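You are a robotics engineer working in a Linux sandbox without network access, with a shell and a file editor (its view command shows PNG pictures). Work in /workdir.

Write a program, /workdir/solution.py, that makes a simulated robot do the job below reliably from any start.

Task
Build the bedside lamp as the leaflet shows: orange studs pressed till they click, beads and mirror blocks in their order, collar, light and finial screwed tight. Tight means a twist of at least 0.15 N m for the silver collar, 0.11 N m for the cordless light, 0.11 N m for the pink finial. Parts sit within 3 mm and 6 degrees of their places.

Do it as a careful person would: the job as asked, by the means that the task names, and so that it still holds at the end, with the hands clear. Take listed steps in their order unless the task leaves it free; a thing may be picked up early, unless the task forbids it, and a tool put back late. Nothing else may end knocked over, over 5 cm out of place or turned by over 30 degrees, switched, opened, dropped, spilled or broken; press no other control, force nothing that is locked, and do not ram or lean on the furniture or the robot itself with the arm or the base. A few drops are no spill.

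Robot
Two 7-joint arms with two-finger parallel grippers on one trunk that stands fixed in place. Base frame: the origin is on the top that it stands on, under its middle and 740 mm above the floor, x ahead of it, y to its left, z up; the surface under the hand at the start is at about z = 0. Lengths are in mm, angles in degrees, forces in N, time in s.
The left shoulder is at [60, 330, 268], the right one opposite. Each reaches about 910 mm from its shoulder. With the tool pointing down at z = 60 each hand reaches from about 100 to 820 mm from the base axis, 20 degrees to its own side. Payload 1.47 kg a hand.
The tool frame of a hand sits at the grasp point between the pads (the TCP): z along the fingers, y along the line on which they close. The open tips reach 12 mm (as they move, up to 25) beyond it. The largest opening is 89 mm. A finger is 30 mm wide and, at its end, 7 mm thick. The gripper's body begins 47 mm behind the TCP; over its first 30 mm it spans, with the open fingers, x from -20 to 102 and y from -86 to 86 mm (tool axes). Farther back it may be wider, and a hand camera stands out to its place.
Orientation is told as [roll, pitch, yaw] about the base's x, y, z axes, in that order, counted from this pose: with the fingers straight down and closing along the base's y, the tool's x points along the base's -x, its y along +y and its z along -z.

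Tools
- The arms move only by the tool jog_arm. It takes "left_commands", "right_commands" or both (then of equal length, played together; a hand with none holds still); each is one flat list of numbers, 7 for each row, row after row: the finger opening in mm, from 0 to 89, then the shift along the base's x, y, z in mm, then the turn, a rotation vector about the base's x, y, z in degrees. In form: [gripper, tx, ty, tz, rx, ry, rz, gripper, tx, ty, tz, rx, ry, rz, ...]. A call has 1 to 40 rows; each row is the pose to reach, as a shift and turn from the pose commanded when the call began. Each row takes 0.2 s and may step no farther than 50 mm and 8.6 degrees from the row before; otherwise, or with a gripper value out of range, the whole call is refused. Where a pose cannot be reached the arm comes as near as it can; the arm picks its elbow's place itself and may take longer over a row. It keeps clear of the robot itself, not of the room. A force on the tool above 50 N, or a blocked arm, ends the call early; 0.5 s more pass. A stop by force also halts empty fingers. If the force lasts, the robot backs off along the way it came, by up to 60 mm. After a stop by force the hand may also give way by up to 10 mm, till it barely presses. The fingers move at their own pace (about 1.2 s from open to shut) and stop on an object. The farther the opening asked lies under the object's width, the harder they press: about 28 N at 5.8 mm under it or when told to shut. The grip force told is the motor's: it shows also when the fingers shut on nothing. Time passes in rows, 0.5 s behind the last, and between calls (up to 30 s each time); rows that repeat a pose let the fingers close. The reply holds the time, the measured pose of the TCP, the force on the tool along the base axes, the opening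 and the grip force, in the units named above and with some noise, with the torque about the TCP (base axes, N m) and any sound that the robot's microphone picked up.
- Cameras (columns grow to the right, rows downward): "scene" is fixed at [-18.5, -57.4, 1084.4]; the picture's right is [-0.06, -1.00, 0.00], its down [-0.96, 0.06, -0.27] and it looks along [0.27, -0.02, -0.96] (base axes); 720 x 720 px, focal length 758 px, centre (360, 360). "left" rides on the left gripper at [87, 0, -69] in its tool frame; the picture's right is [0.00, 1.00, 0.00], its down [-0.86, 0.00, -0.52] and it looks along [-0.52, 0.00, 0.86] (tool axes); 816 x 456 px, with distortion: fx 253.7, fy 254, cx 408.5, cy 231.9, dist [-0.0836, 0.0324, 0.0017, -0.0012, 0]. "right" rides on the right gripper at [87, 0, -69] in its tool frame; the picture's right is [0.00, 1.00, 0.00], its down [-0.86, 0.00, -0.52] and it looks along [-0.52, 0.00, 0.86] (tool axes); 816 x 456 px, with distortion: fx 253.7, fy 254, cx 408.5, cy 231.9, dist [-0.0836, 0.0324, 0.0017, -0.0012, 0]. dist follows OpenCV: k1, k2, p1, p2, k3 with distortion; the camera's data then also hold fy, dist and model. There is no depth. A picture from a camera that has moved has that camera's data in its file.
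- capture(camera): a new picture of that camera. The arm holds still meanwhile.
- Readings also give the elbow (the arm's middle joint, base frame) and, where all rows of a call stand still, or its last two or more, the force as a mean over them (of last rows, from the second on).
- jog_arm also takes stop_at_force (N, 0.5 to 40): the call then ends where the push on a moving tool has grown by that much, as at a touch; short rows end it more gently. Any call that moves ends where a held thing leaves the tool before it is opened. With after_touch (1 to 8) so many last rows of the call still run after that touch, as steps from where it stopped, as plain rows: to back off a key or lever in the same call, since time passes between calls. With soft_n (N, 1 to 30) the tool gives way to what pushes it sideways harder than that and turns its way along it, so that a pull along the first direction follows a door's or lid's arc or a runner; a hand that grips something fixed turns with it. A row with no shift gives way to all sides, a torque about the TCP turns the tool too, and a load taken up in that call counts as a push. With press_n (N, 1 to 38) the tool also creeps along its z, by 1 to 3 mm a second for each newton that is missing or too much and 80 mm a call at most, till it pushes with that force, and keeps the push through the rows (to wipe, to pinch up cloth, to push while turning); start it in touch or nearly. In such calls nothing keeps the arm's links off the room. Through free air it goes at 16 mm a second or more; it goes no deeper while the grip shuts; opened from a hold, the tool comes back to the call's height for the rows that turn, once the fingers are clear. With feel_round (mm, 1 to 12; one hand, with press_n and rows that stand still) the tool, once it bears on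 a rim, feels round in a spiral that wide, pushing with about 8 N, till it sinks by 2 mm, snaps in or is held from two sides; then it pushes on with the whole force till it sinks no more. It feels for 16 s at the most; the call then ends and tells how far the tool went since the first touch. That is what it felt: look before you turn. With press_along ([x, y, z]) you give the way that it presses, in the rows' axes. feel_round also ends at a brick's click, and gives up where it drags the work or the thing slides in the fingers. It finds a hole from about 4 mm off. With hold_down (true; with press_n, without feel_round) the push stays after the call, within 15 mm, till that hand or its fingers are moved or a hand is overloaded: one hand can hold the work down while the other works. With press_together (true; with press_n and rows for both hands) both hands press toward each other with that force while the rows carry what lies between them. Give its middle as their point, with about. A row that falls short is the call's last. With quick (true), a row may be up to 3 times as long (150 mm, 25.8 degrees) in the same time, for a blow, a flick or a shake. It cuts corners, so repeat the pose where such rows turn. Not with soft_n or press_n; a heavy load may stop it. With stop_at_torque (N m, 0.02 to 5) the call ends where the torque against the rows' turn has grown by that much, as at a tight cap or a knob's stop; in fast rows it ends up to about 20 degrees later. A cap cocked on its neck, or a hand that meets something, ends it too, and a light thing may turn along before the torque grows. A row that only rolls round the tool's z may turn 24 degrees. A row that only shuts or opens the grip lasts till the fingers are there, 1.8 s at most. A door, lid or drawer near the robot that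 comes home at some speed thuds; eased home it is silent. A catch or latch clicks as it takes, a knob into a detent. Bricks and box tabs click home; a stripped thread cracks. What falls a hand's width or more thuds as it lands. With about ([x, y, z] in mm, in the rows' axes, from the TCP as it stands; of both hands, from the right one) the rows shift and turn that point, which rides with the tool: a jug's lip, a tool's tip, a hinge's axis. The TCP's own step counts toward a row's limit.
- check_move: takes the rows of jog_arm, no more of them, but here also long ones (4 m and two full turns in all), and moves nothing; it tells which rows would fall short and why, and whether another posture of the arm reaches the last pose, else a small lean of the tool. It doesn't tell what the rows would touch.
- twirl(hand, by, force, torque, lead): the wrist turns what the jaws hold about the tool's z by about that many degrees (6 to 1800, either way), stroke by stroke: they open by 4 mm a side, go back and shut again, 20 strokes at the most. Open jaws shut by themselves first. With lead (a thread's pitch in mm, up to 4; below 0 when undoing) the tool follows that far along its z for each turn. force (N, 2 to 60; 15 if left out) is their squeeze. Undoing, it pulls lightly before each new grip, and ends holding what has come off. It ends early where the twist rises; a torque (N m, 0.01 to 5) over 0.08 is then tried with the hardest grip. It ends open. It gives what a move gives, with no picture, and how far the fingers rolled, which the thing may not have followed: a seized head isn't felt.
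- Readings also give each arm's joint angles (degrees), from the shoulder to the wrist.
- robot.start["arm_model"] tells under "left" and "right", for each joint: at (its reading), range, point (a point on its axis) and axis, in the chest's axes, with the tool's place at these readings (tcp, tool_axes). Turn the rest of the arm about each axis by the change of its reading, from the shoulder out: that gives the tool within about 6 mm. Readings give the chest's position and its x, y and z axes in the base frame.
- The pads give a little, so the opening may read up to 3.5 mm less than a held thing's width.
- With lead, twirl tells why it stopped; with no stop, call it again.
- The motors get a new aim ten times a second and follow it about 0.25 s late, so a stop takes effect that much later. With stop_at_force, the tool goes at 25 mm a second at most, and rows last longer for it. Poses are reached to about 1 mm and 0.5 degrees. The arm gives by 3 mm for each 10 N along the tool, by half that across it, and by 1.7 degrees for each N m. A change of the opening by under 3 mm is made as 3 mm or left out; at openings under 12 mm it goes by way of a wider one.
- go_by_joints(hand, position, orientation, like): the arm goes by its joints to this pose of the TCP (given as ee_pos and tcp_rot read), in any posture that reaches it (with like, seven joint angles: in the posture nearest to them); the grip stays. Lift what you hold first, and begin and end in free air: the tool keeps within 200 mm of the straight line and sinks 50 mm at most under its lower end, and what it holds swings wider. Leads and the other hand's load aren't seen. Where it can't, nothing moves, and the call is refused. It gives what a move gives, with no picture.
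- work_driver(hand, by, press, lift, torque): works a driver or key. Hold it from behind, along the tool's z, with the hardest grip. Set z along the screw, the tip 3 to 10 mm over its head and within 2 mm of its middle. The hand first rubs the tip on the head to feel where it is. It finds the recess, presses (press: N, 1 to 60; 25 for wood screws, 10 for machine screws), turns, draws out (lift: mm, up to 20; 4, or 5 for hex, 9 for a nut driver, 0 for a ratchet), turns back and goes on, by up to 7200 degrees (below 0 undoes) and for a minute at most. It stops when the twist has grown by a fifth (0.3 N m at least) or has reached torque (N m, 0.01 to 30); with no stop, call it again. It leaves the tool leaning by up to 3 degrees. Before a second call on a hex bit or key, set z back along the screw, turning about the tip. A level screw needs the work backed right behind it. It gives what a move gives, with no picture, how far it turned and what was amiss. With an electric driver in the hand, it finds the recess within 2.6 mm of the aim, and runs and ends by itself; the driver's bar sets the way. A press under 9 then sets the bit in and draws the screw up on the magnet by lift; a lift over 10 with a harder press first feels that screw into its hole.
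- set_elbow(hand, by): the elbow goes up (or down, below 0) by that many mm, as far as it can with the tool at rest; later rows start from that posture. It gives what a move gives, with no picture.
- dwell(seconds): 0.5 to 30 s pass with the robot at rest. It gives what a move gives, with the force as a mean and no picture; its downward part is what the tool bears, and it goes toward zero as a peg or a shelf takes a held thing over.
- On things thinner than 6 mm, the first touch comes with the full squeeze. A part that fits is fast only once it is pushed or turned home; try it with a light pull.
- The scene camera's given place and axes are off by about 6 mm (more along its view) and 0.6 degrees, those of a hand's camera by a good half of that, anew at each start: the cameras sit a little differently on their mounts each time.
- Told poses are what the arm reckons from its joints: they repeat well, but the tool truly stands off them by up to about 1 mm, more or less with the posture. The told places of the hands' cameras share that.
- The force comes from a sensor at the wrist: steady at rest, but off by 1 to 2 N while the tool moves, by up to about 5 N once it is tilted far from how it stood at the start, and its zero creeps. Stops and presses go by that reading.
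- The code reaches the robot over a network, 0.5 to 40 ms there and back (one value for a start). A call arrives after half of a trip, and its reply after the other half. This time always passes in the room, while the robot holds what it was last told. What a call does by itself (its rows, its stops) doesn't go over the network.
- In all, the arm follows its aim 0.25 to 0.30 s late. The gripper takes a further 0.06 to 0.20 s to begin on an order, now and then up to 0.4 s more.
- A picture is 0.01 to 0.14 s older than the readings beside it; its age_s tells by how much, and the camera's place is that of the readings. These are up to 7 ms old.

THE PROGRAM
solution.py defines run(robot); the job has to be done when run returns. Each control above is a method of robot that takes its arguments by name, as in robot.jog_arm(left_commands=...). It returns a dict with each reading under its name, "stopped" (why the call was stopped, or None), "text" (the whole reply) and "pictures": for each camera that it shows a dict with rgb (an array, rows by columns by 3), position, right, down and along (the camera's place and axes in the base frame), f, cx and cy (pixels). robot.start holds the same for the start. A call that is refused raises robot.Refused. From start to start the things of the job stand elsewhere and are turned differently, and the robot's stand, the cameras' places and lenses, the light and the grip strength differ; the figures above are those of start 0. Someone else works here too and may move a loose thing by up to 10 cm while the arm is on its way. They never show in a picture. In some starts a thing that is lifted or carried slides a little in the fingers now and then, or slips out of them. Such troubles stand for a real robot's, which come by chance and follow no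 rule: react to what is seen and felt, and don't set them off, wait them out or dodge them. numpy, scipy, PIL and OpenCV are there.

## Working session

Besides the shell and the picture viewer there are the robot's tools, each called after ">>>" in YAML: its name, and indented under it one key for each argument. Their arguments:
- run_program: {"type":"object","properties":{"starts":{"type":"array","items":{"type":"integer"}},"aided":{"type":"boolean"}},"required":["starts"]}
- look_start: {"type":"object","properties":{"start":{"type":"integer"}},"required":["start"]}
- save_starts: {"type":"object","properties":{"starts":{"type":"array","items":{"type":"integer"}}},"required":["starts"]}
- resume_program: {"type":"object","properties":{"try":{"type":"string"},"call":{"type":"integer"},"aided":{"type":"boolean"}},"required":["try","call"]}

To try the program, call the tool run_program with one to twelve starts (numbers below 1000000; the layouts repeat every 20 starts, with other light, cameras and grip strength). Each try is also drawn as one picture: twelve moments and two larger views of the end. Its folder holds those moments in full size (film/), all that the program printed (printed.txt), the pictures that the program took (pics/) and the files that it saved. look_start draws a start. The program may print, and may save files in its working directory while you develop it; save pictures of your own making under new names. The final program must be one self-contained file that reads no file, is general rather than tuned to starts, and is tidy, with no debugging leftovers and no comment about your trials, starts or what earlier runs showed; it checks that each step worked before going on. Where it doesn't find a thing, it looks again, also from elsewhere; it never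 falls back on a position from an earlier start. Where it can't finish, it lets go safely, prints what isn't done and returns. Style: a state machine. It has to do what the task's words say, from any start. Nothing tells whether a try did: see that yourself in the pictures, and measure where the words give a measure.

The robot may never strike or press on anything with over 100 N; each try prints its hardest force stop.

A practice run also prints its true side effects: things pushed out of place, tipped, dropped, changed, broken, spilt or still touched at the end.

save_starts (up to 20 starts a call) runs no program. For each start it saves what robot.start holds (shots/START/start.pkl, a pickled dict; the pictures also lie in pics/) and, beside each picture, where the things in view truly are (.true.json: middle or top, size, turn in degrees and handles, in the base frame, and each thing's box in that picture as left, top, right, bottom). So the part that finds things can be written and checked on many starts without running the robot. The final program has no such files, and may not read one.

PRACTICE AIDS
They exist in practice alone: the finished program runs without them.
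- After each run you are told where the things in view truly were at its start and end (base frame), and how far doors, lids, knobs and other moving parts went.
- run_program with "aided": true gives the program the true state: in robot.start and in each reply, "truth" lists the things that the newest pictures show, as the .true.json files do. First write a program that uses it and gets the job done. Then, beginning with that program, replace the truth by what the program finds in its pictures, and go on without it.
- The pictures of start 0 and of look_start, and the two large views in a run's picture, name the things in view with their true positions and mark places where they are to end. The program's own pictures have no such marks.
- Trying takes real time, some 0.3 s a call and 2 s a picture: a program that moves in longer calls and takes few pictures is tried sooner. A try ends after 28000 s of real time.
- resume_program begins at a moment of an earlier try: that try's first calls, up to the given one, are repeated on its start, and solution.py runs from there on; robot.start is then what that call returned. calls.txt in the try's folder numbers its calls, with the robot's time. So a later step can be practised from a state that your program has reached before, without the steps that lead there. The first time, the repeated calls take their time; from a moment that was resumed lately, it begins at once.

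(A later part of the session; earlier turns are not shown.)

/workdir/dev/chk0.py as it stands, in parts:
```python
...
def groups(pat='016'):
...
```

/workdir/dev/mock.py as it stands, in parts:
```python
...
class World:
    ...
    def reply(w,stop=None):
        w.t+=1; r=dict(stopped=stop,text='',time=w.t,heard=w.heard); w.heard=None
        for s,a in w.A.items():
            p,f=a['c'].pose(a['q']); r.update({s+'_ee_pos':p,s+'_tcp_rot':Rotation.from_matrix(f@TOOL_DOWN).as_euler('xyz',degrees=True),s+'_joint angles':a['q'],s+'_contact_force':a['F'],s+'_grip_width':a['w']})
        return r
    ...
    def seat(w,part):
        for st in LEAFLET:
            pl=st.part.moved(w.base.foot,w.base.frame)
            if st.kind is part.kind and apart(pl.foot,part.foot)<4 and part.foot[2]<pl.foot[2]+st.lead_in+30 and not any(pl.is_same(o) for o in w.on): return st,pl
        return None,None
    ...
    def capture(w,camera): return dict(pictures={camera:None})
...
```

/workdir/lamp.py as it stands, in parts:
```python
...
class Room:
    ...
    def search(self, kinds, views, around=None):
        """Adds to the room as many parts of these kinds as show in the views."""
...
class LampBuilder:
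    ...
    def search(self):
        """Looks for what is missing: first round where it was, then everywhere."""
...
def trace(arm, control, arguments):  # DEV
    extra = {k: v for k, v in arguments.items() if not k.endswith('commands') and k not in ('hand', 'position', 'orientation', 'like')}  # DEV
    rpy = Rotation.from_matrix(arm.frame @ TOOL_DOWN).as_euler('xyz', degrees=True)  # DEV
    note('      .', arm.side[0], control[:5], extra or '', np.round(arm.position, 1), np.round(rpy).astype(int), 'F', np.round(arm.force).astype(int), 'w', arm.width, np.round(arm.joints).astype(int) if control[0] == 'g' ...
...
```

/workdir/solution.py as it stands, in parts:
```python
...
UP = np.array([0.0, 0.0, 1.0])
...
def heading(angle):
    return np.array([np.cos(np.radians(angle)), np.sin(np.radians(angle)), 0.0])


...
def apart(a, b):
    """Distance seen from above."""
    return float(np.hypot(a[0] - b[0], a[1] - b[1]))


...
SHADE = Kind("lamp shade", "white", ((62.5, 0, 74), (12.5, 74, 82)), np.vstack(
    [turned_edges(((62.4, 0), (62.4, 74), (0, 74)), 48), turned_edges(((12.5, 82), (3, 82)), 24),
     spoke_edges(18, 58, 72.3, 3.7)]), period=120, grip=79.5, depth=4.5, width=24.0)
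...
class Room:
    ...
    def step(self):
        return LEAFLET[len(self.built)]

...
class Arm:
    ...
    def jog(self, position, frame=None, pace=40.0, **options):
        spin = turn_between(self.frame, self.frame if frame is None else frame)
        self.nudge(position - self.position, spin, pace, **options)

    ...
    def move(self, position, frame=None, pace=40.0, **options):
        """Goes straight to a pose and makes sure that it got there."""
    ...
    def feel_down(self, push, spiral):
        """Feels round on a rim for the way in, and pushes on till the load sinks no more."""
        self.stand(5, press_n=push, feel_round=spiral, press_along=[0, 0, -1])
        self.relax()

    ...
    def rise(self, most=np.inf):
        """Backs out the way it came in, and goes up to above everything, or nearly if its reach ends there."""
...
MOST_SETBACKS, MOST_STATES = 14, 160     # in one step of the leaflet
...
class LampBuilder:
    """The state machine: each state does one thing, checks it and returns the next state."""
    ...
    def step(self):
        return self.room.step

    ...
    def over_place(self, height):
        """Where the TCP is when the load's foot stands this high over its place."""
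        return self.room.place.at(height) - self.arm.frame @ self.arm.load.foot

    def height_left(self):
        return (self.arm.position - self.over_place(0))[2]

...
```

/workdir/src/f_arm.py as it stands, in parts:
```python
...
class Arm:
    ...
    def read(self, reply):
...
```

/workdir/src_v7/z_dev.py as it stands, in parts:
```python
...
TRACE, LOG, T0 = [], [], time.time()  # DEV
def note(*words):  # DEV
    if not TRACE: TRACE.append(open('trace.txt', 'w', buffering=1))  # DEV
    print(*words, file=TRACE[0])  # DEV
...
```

View /workdir/pics/m.png

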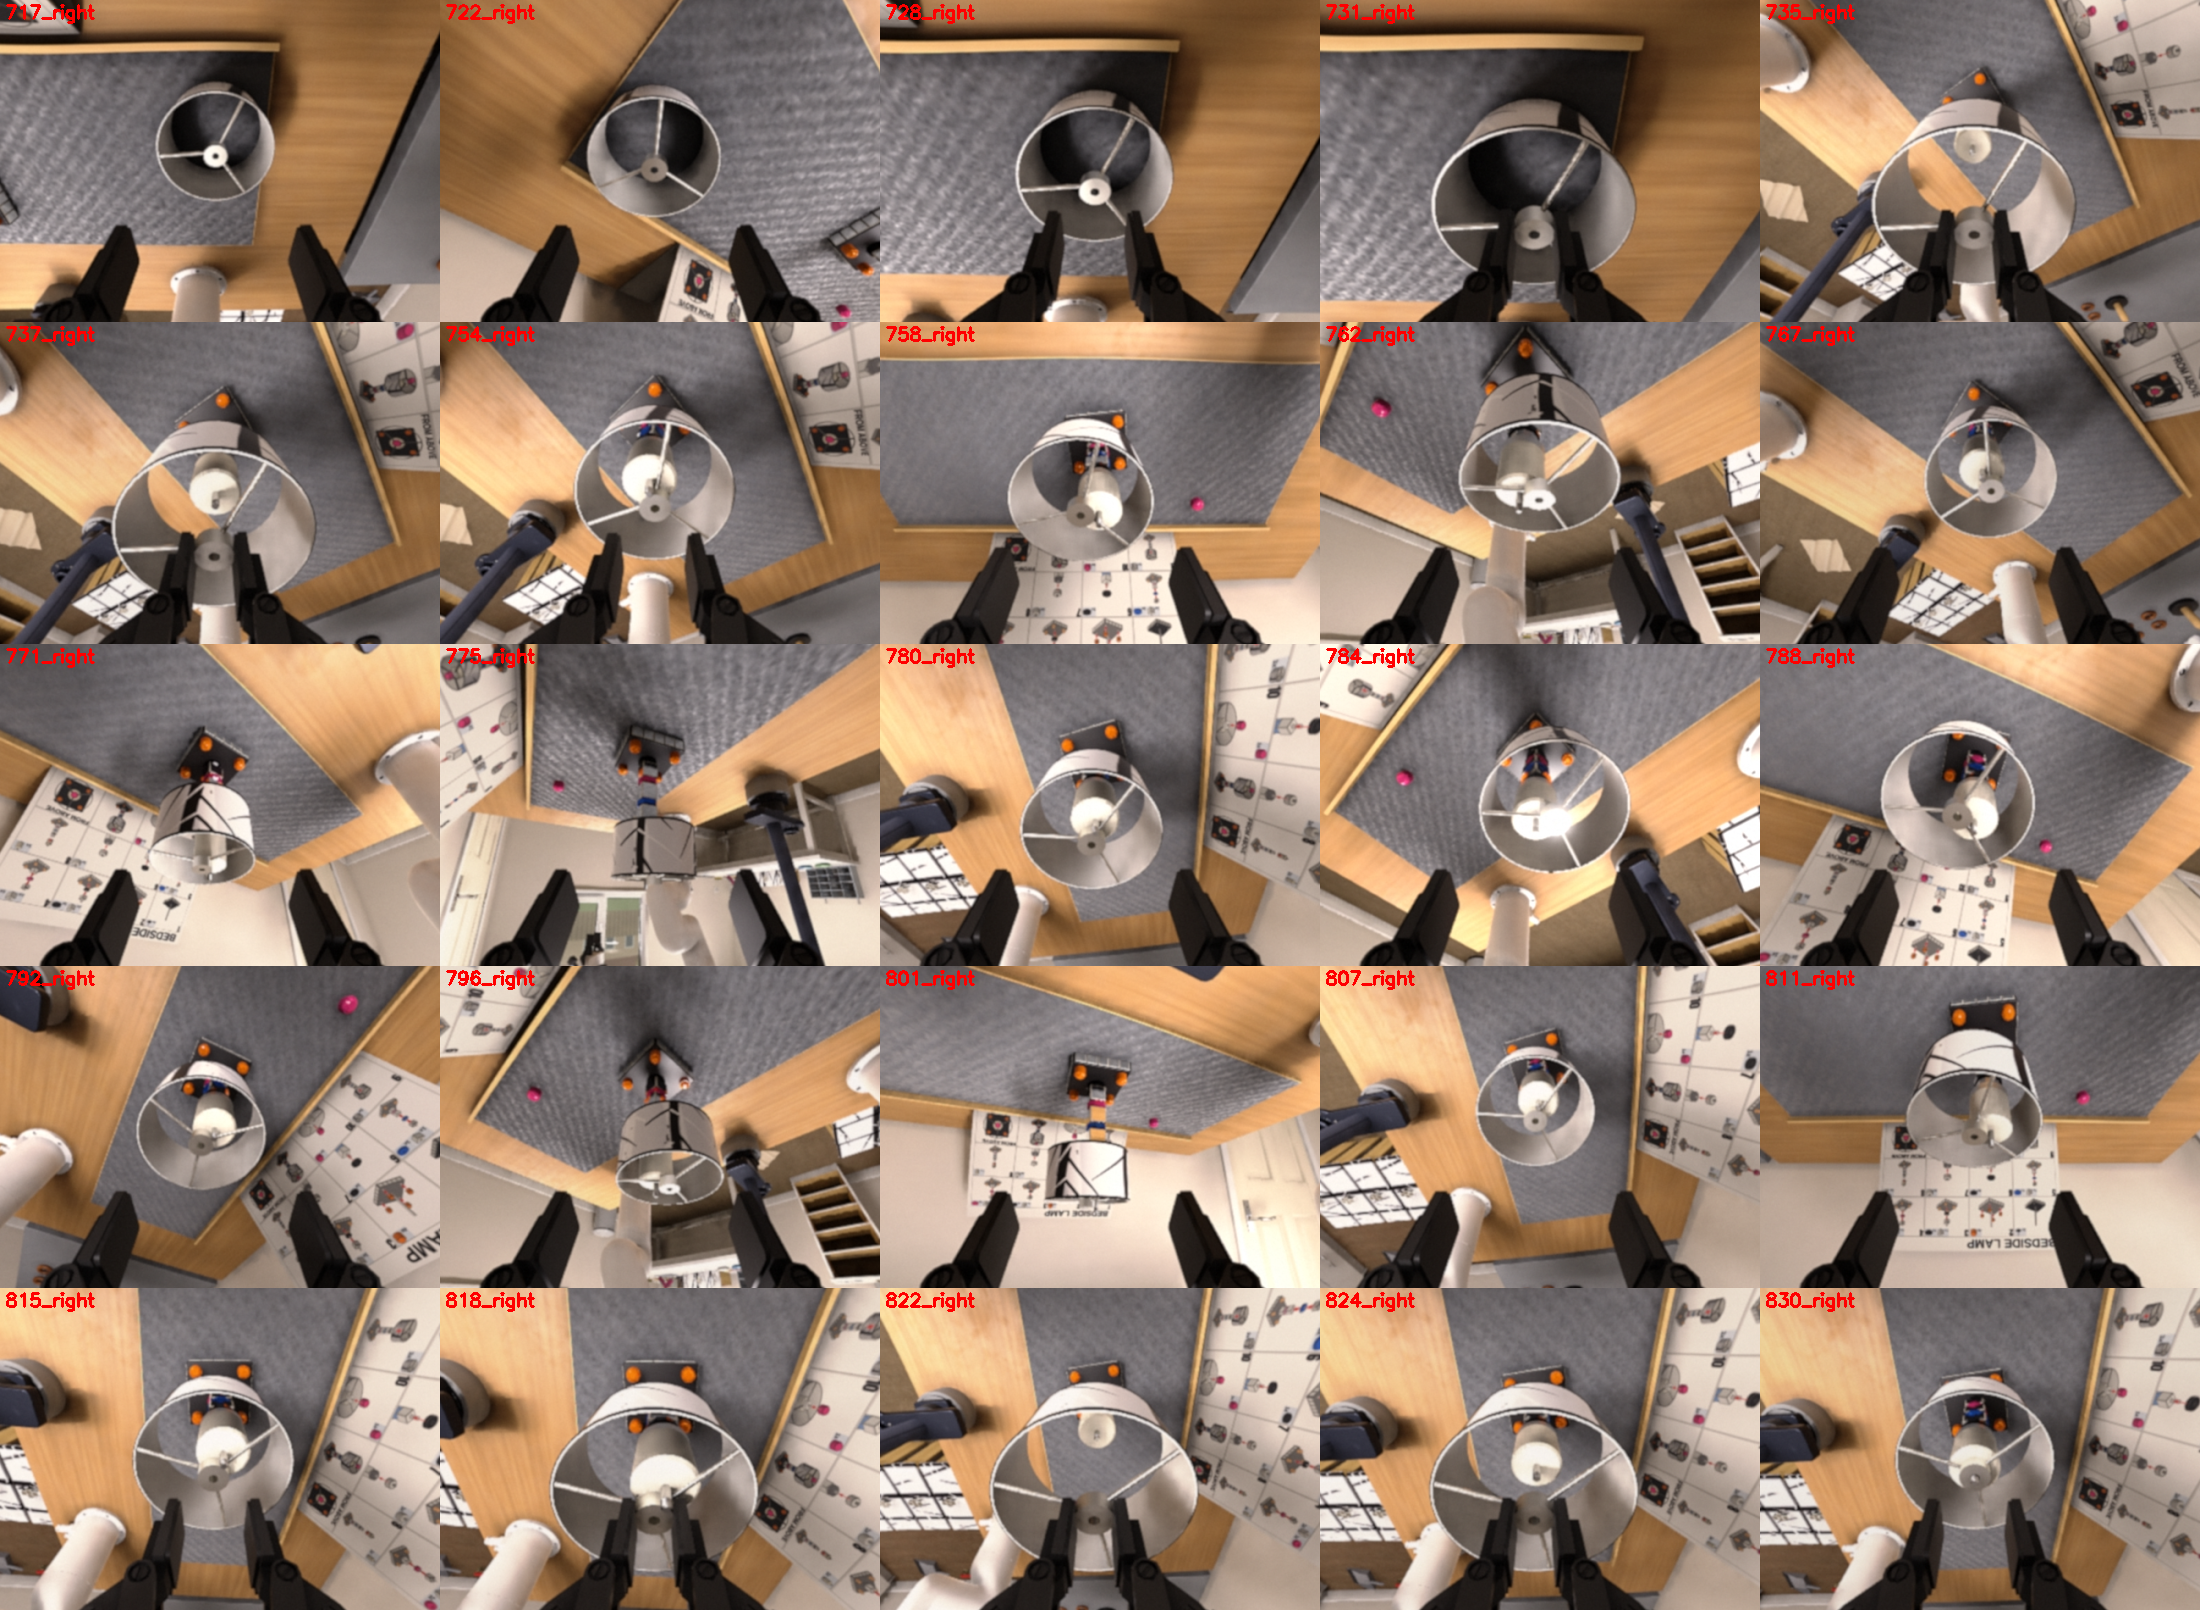

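```bash
cd /workdir && sed -n 676,698p runs/023_start131/calls.txt | tr '\n' ';'; echo; cat > /tmp/q.py <<'E'
import glob,re
for f in sorted(glob.glob('/workdir/runs/021*/trace.txt')+glob.glob('/workdir/runs/019*/trace.txt')):
    L=open(f).read().splitlines()
    for i,l in enumerate(L):
        if l.startswith('STATE slide_on 13'):
            j=i+1
            while j<len(L) and not L[j].startswith('STATE'): j+=1
            pre=[x for x in L[i-8:i] if 'in hand' in x or 'lamp #' in x][-2:]
            ih=re.search(r'seen (\[.*?\]) true (\[.*?\])',pre[0]); la=re.search(r'score ([0-9.]+) (\[.*?\]).*err (\[.*?\])',pre[1])
            out=[]
            for x in L[i-1:j]:
                m=re.search(r"jog_a (\{.*?\})? *(\[.*?\]) \[.*?\] F (\[.*?\])",x)
                if m: out.append(('FEEL' if m[1] and 'feel' in m[1] else 'dn' if m[1] else 'rx')+re.sub(' +',' ',m[2]))
            print(f.split('/')[-2],'hand',ih and ih.groups(),'lamp',la and la.groups()); print('     ',' '.join(out))
E
python3 /tmp/q.py | cut -c1-330
```

```text
676 1233.1 s capture;677 1235.3 s jog_arm;678 1238.1 s go_by_joints;679 1238.1 s check_move;680 1238.1 s capture;681 1242.6 s jog_arm;682 1242.7 s capture;683 1244.3 s jog_arm;684 1246.4 s jog_arm;685 1255.1 s jog_arm;686 1256.3 s jog_arm;687 1273.5 s jog_arm;688 1274.5 s jog_arm;689 1275.4 s jog_arm;690 1276.4 s jog_arm;691 1277.3 s jog_arm;692 1278.8 s jog_arm;693 1295.9 s jog_arm;694 1296.9 s jog_arm;695 1297.8 s jog_arm;696 1299.0 s jog_arm;697 1300.2 s jog_arm;698 1300.2 s capture;
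019_start60 hand ('[ 0.1 -0.1]', '[1.5 0.9 0.1]') lamp ('0.53', '[ 0.1 -0.2  0. ]', '[-0.8 -0.2  0.1]')
      dn[390.3 -52.4 294. ] dn[391.4 -52.8 269. ]
019_start61 hand ('[0.  0.1]', '[ 0.5  1.  -0.3]') lamp ('0.57', '[-0.9 -1.7  0. ]', '[-0.5  1.6  0.1]')
      dn[368.2 56.1 294.1] dn[368.5 56. 280.7] FEEL[368.2 54.1 268.5]
019_start62 hand ('[-0.  -0.6]', '[ 0.8 -0.4 -0.4]') lamp ('0.45', '[-0.2 -0.4  0. ]', '[0.4 0.6 0.1]')
      dn[394.5 -29.4 293.3] dn[394.3 -28.8 286.9] FEEL[393.7 -29.5 268.3]
019_start64 hand ('[-0.  0.]', '[-0.1  0.2 -0.4]') lamp ('0.70', '[ 1.  -0.2  0. ]', '[-0.4  0.6  0.1]')
      dn[ 276.6 -104.1 293.6] dn[ 275.9 -103.4 287.6] FEEL[ 275.6 -105.5 268.5]
019_start65 hand ('[-0.1  0. ]', '[-0.4 -0.4  0.4]') lamp ('0.57', '[-0.  -0.3  0. ]', '[0.2 0.5 0.1]')
      dn[323.7 43. 293.2] dn[323.7 43.2 286.3] FEEL[323.2 41.8 268.4]
019_start67 hand ('[-0.1 -0.1]', '[-0.4 -0.9 -0.2]') lamp ('0.61', '[ 0.2 -0.3  0. ]', '[1.  0.5 0.1]')
      dn[376.5 74.5 292.7] dn[375.7 75. 268.3]
019_start68 hand ('[-0.   0.2]', '[0.1 0.2 0.6]') lamp ('0.57', '[-1.  -1.1  0. ]', '[-0.5  0.5  0.1]')
      dn[409.2 -18. 293.4] dn[408.9 -18.2 286.7] FEEL[408.8 -19.7 269. ]
019_start72 hand ('[ 0.1 -0.3]', '[ 0.   0.6 -0.1]') lamp ('0.47', '[ 0.3 -0.5  0. ]', '[0.9 0.7 0.1]')
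      dn[440.3 136.5 294.1] dn[440.1 137.1 280.8] FEEL[440.1 135.7 268.9]
019_start74 hand ('[-0.1  0. ]', '[ 0.9 -0.3 -0.3]') lamp ('0.60', '[ 0.1 -0.5  0. ]', '[-0.2  0.2  0.1]')
      dn[423.1 98.8 294.3] dn[423. 98.2 286.6] FEEL[421.6 97.4 268.8]
019_start75 hand ('[-0.  -0.3]', '[ 0.7 -0.7 -0.3]') lamp ('0.39', '[ 0.7 -0.8  0. ]', '[ 0.5 -0.6  0.1]')
      dn[ 427.4 -117.8 294.4] dn[ 427.1 -117.8 286.7] FEEL[ 426.3 -117.1 268.5]
019_start77 hand ('[ 0. -0.]', '[0.6 0.4 0. ]') lamp ('0.57', '[ 0.3 -0.3  0. ]', '[0.5 0.4 0.1]')
      dn[439.6 50.4 293.3] dn[439.2 50.5 286.1] FEEL[438.9 49.5 268.2]
021_start80 hand ('[ 0.1 -0.3]', '[ 0.5 -0.2  0.2]') lamp ('0.52', '[ 0.1 -0.3  0. ]', '[-0.1 -0.3  0.1]')
      dn[390. -51.3 293.2] dn[390.4 -51. 268.2]
021_start81 hand ('[0. 0.]', '[ 0.3 -0.1 -0.2]') lamp ('0.59', '[-0.5 -0.7  0. ]', '[-0.4  0.7  0.1]')
      dn[365.3 54.8 294.2] dn[365.5 54.9 269.3]
021_start82 hand ('[-0.  -0.1]', '[ 0.7 -0.  -0.3]') lamp ('0.57', '[-2.4 -2.2  0. ]', '[-0.5  0.8  0.1]')
      dn[394.2 -30.4 293.5] dn[395. -29.7 287.4] FEEL[392.1 -30.1 280.3] dn[392.3 -30. 279.8] FEEL[391.4 -30.2 268.3] rx[391.7 -30.4 268.3] rx[391.5 -30.2 268.3] rx[391.5 -30.5 268.3] rx[392.4 -31.1 268.2]
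021_start83 hand ('[-0.  -0.2]', '[ 1.   0.2 -0.5]') lamp ('0.54', '[-0.4 -0.4  0. ]', '[0.7 0.  0.1]')
      dn[392.4 15.3 292.8] dn[392.2 15.5 280. ] FEEL[390.9 15.2 268.1]
021_start84 hand ('[0.  0.2]', '[ 0.8 -0.2  0. ]') lamp ('0.52', '[ 0.1 -0.4  0. ]', '[-0.1  0.2  0.1]')
      dn[317.5 -77.4 293.8] dn[318. -77.4 287.3] FEEL[316.6 -79.2 268.2]
021_start86 hand ('[ 0.1 -0.3]', '[ 0.6  0.1 -0.2]') lamp ('0.53', '[-0.  -0.2  0. ]', '[ 0.3 -0.2  0.1]')
      dn[ 260. -103.5 293.2] dn[ 260. -103.5 280.5] FEEL[ 259.9 -104.7 268.8]
021_start87 hand ('[-0.  0.]', '[ 0.2  0.8 -0.3]') lamp ('0.65', '[-0.2 -0.4  0. ]', '[-0.2  0.5  0.1]')
      dn[377.3 77.7 292.7] dn[377. 77.9 286.4] FEEL[376.5 76.8 268.4]
021_start88 hand ('[ 0. -0.]', '[ 0.9 -0.5 -0. ]') lamp ('0.53', '[-0.2 -0.4  0. ]', '[ 0.6 -0.2  0.1]')
      dn[410.3 -20.2 293.5] dn[410.1 -20.4 286.6] FEEL[408.4 -20.3 268.7]
021_start89 hand ('[0.  0.2]', '[ 0.8  0.8 -0.1]') lamp ('0.62', '[ 0.1 -0.5  0. ]', '[-0.3  0.5  0.1]')
      dn[306.1 -73.6 293.3] dn[306.2 -73. 288. ] FEEL[304.8 -74.6 268.7]
021_start91 hand ('[-0.   0.2]', '[ 0.9  0.2 -0.5]') lamp ('0.58', '[-0.  -0.1  0. ]', '[-0.2  0.6  0.1]')
      dn[313.9 31.8 292.9] dn[313.8 31.9 268.2]
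```

```bash
cd /workdir && cat > dev/slideon.py <<'E'
import os
START=int(os.getcwd().split('start')[-1]) if 'start' in os.getcwd() else 0
if START in (100,101,104):
    LEAFLET=LEAFLET[11:14]+LEAFLET[:11]+LEAFLET[14:]
    LAMPS=[LAMPS[0]]*16
    RNG=np.random.default_rng(START); TRIALS=dict(n=START); MOST_STATES=2000; MOST_SETBACKS=25; CAP=7000
    _choose=LampBuilder.choose
    def choose(self):
        if len(self.room.built)>=3: return self.finish
        if time.time()-T0>CAP+500: return self.give_up
        return _choose(self)
    LampBuilder.choose=choose
    def down(self): self.arm.jog(self.arm.position-UP*self.height_left(),pace=1.5,stop_at_force=4); return self.height_left()
    def feel(self,log,second):
        for _ in range(3):
            touch=down(self); log.append('dn%.1f'%touch)
            if touch>4:
                p,t=self.arm.position,self.arm.reply['time']; self.arm.feel_down(8,4 if touch>14.5 else second)
                log.append('F%.1f(%.0fs,%.1f)'%(self.height_left(),self.arm.reply['time']-t,apart(p,self.arm.position)))
            if self.height_left()<4 or self.height_left()>max(touch-3,9): break
    def peck(self,log):
        c=self.arm.position*[1,1,0]+UP*self.over_place(21)[2]
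        for shift in [UP*0]+[heading(a)*2.0 for a in range(0,360,60)]+[heading(a)*3.7 for a in range(0,360,30)]:
            self.arm.jog(self.arm.position*[1,1,0]+UP*c[2]); self.arm.jog(c+shift); p=self.arm.position
            touch=down(self); log.append('p%.0f'%touch); note('PECK',(p-self.over_place(0))[:2],round(touch,1))
            if touch<14.5: return feel(self,log,1)
    _slide=LampBuilder.slide_on
    def base_truth(arm):
        T=arm.robot.capture(camera=arm.side).get('truth') or []
        g=lambda n:[t for t in T if n in t['name']]
        return [(np.array(g(n)[0]['centre'],float),g(n)[0]['yaw'],g(n)[0]['tilt']) if g(n) else (np.full(3,np.nan),np.nan,np.nan) for n in ('light','shade','base')]
    def slide_on(self):
        arm=self.arm
        if self.step.kind is not SHADE or time.time()-T0>CAP: return _slide(self)
        TRIALS['n']+=1; k=TRIALS['n']%3; off=heading(RNG.uniform(0,360))*RNG.choice([1.5,2.5,3.5]); log=[]
        arm.move(self.over_place(25)+off); real=(arm.position-self.over_place(0))[:2]; b=base_truth(arm); t0=arm.reply['time']
        [lambda:feel(self,log,4),lambda:feel(self,log,1),lambda:peck(self,log)][k]()
        left=self.height_left(); end=(arm.position-self.over_place(0))[:2]; t1=arm.reply['time']; m=base_truth(arm)
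        arm.jog(self.over_place(25)*UP+arm.position*[1,1,0],pace=3.0); a=base_truth(arm)
        note('TRIAL','ABC'[k],'OK ' if left<4 else 'BAD','off',real,'true',(b[1][0]-b[0][0])[:2],'end',end,'%.0fs'%(t1-t0),'hubgap',(m[1][0]-m[0][0])[:2],'tilt',m[0][2],m[1][2],'moved',(a[0][0]-b[0][0])[:2],a[0][1]-b[0][1],' '.join(log))
        if np.isfinite(a[0][0][0]-b[0][0][0]): self.room.base.foot=self.room.base.foot+(a[0][0]-b[0][0])*[1,1,0]
        arm.rise()
        return self.carry
    LampBuilder.slide_on=slide_on
E
python3 build.py dev/slideon.py && python3 -c "import ast;ast.parse(open('solution.py').read())" && grep -n "'tilt'\|'yaw'" src/z_dev.py | wc -l
```

```text
1976 lines
2
```

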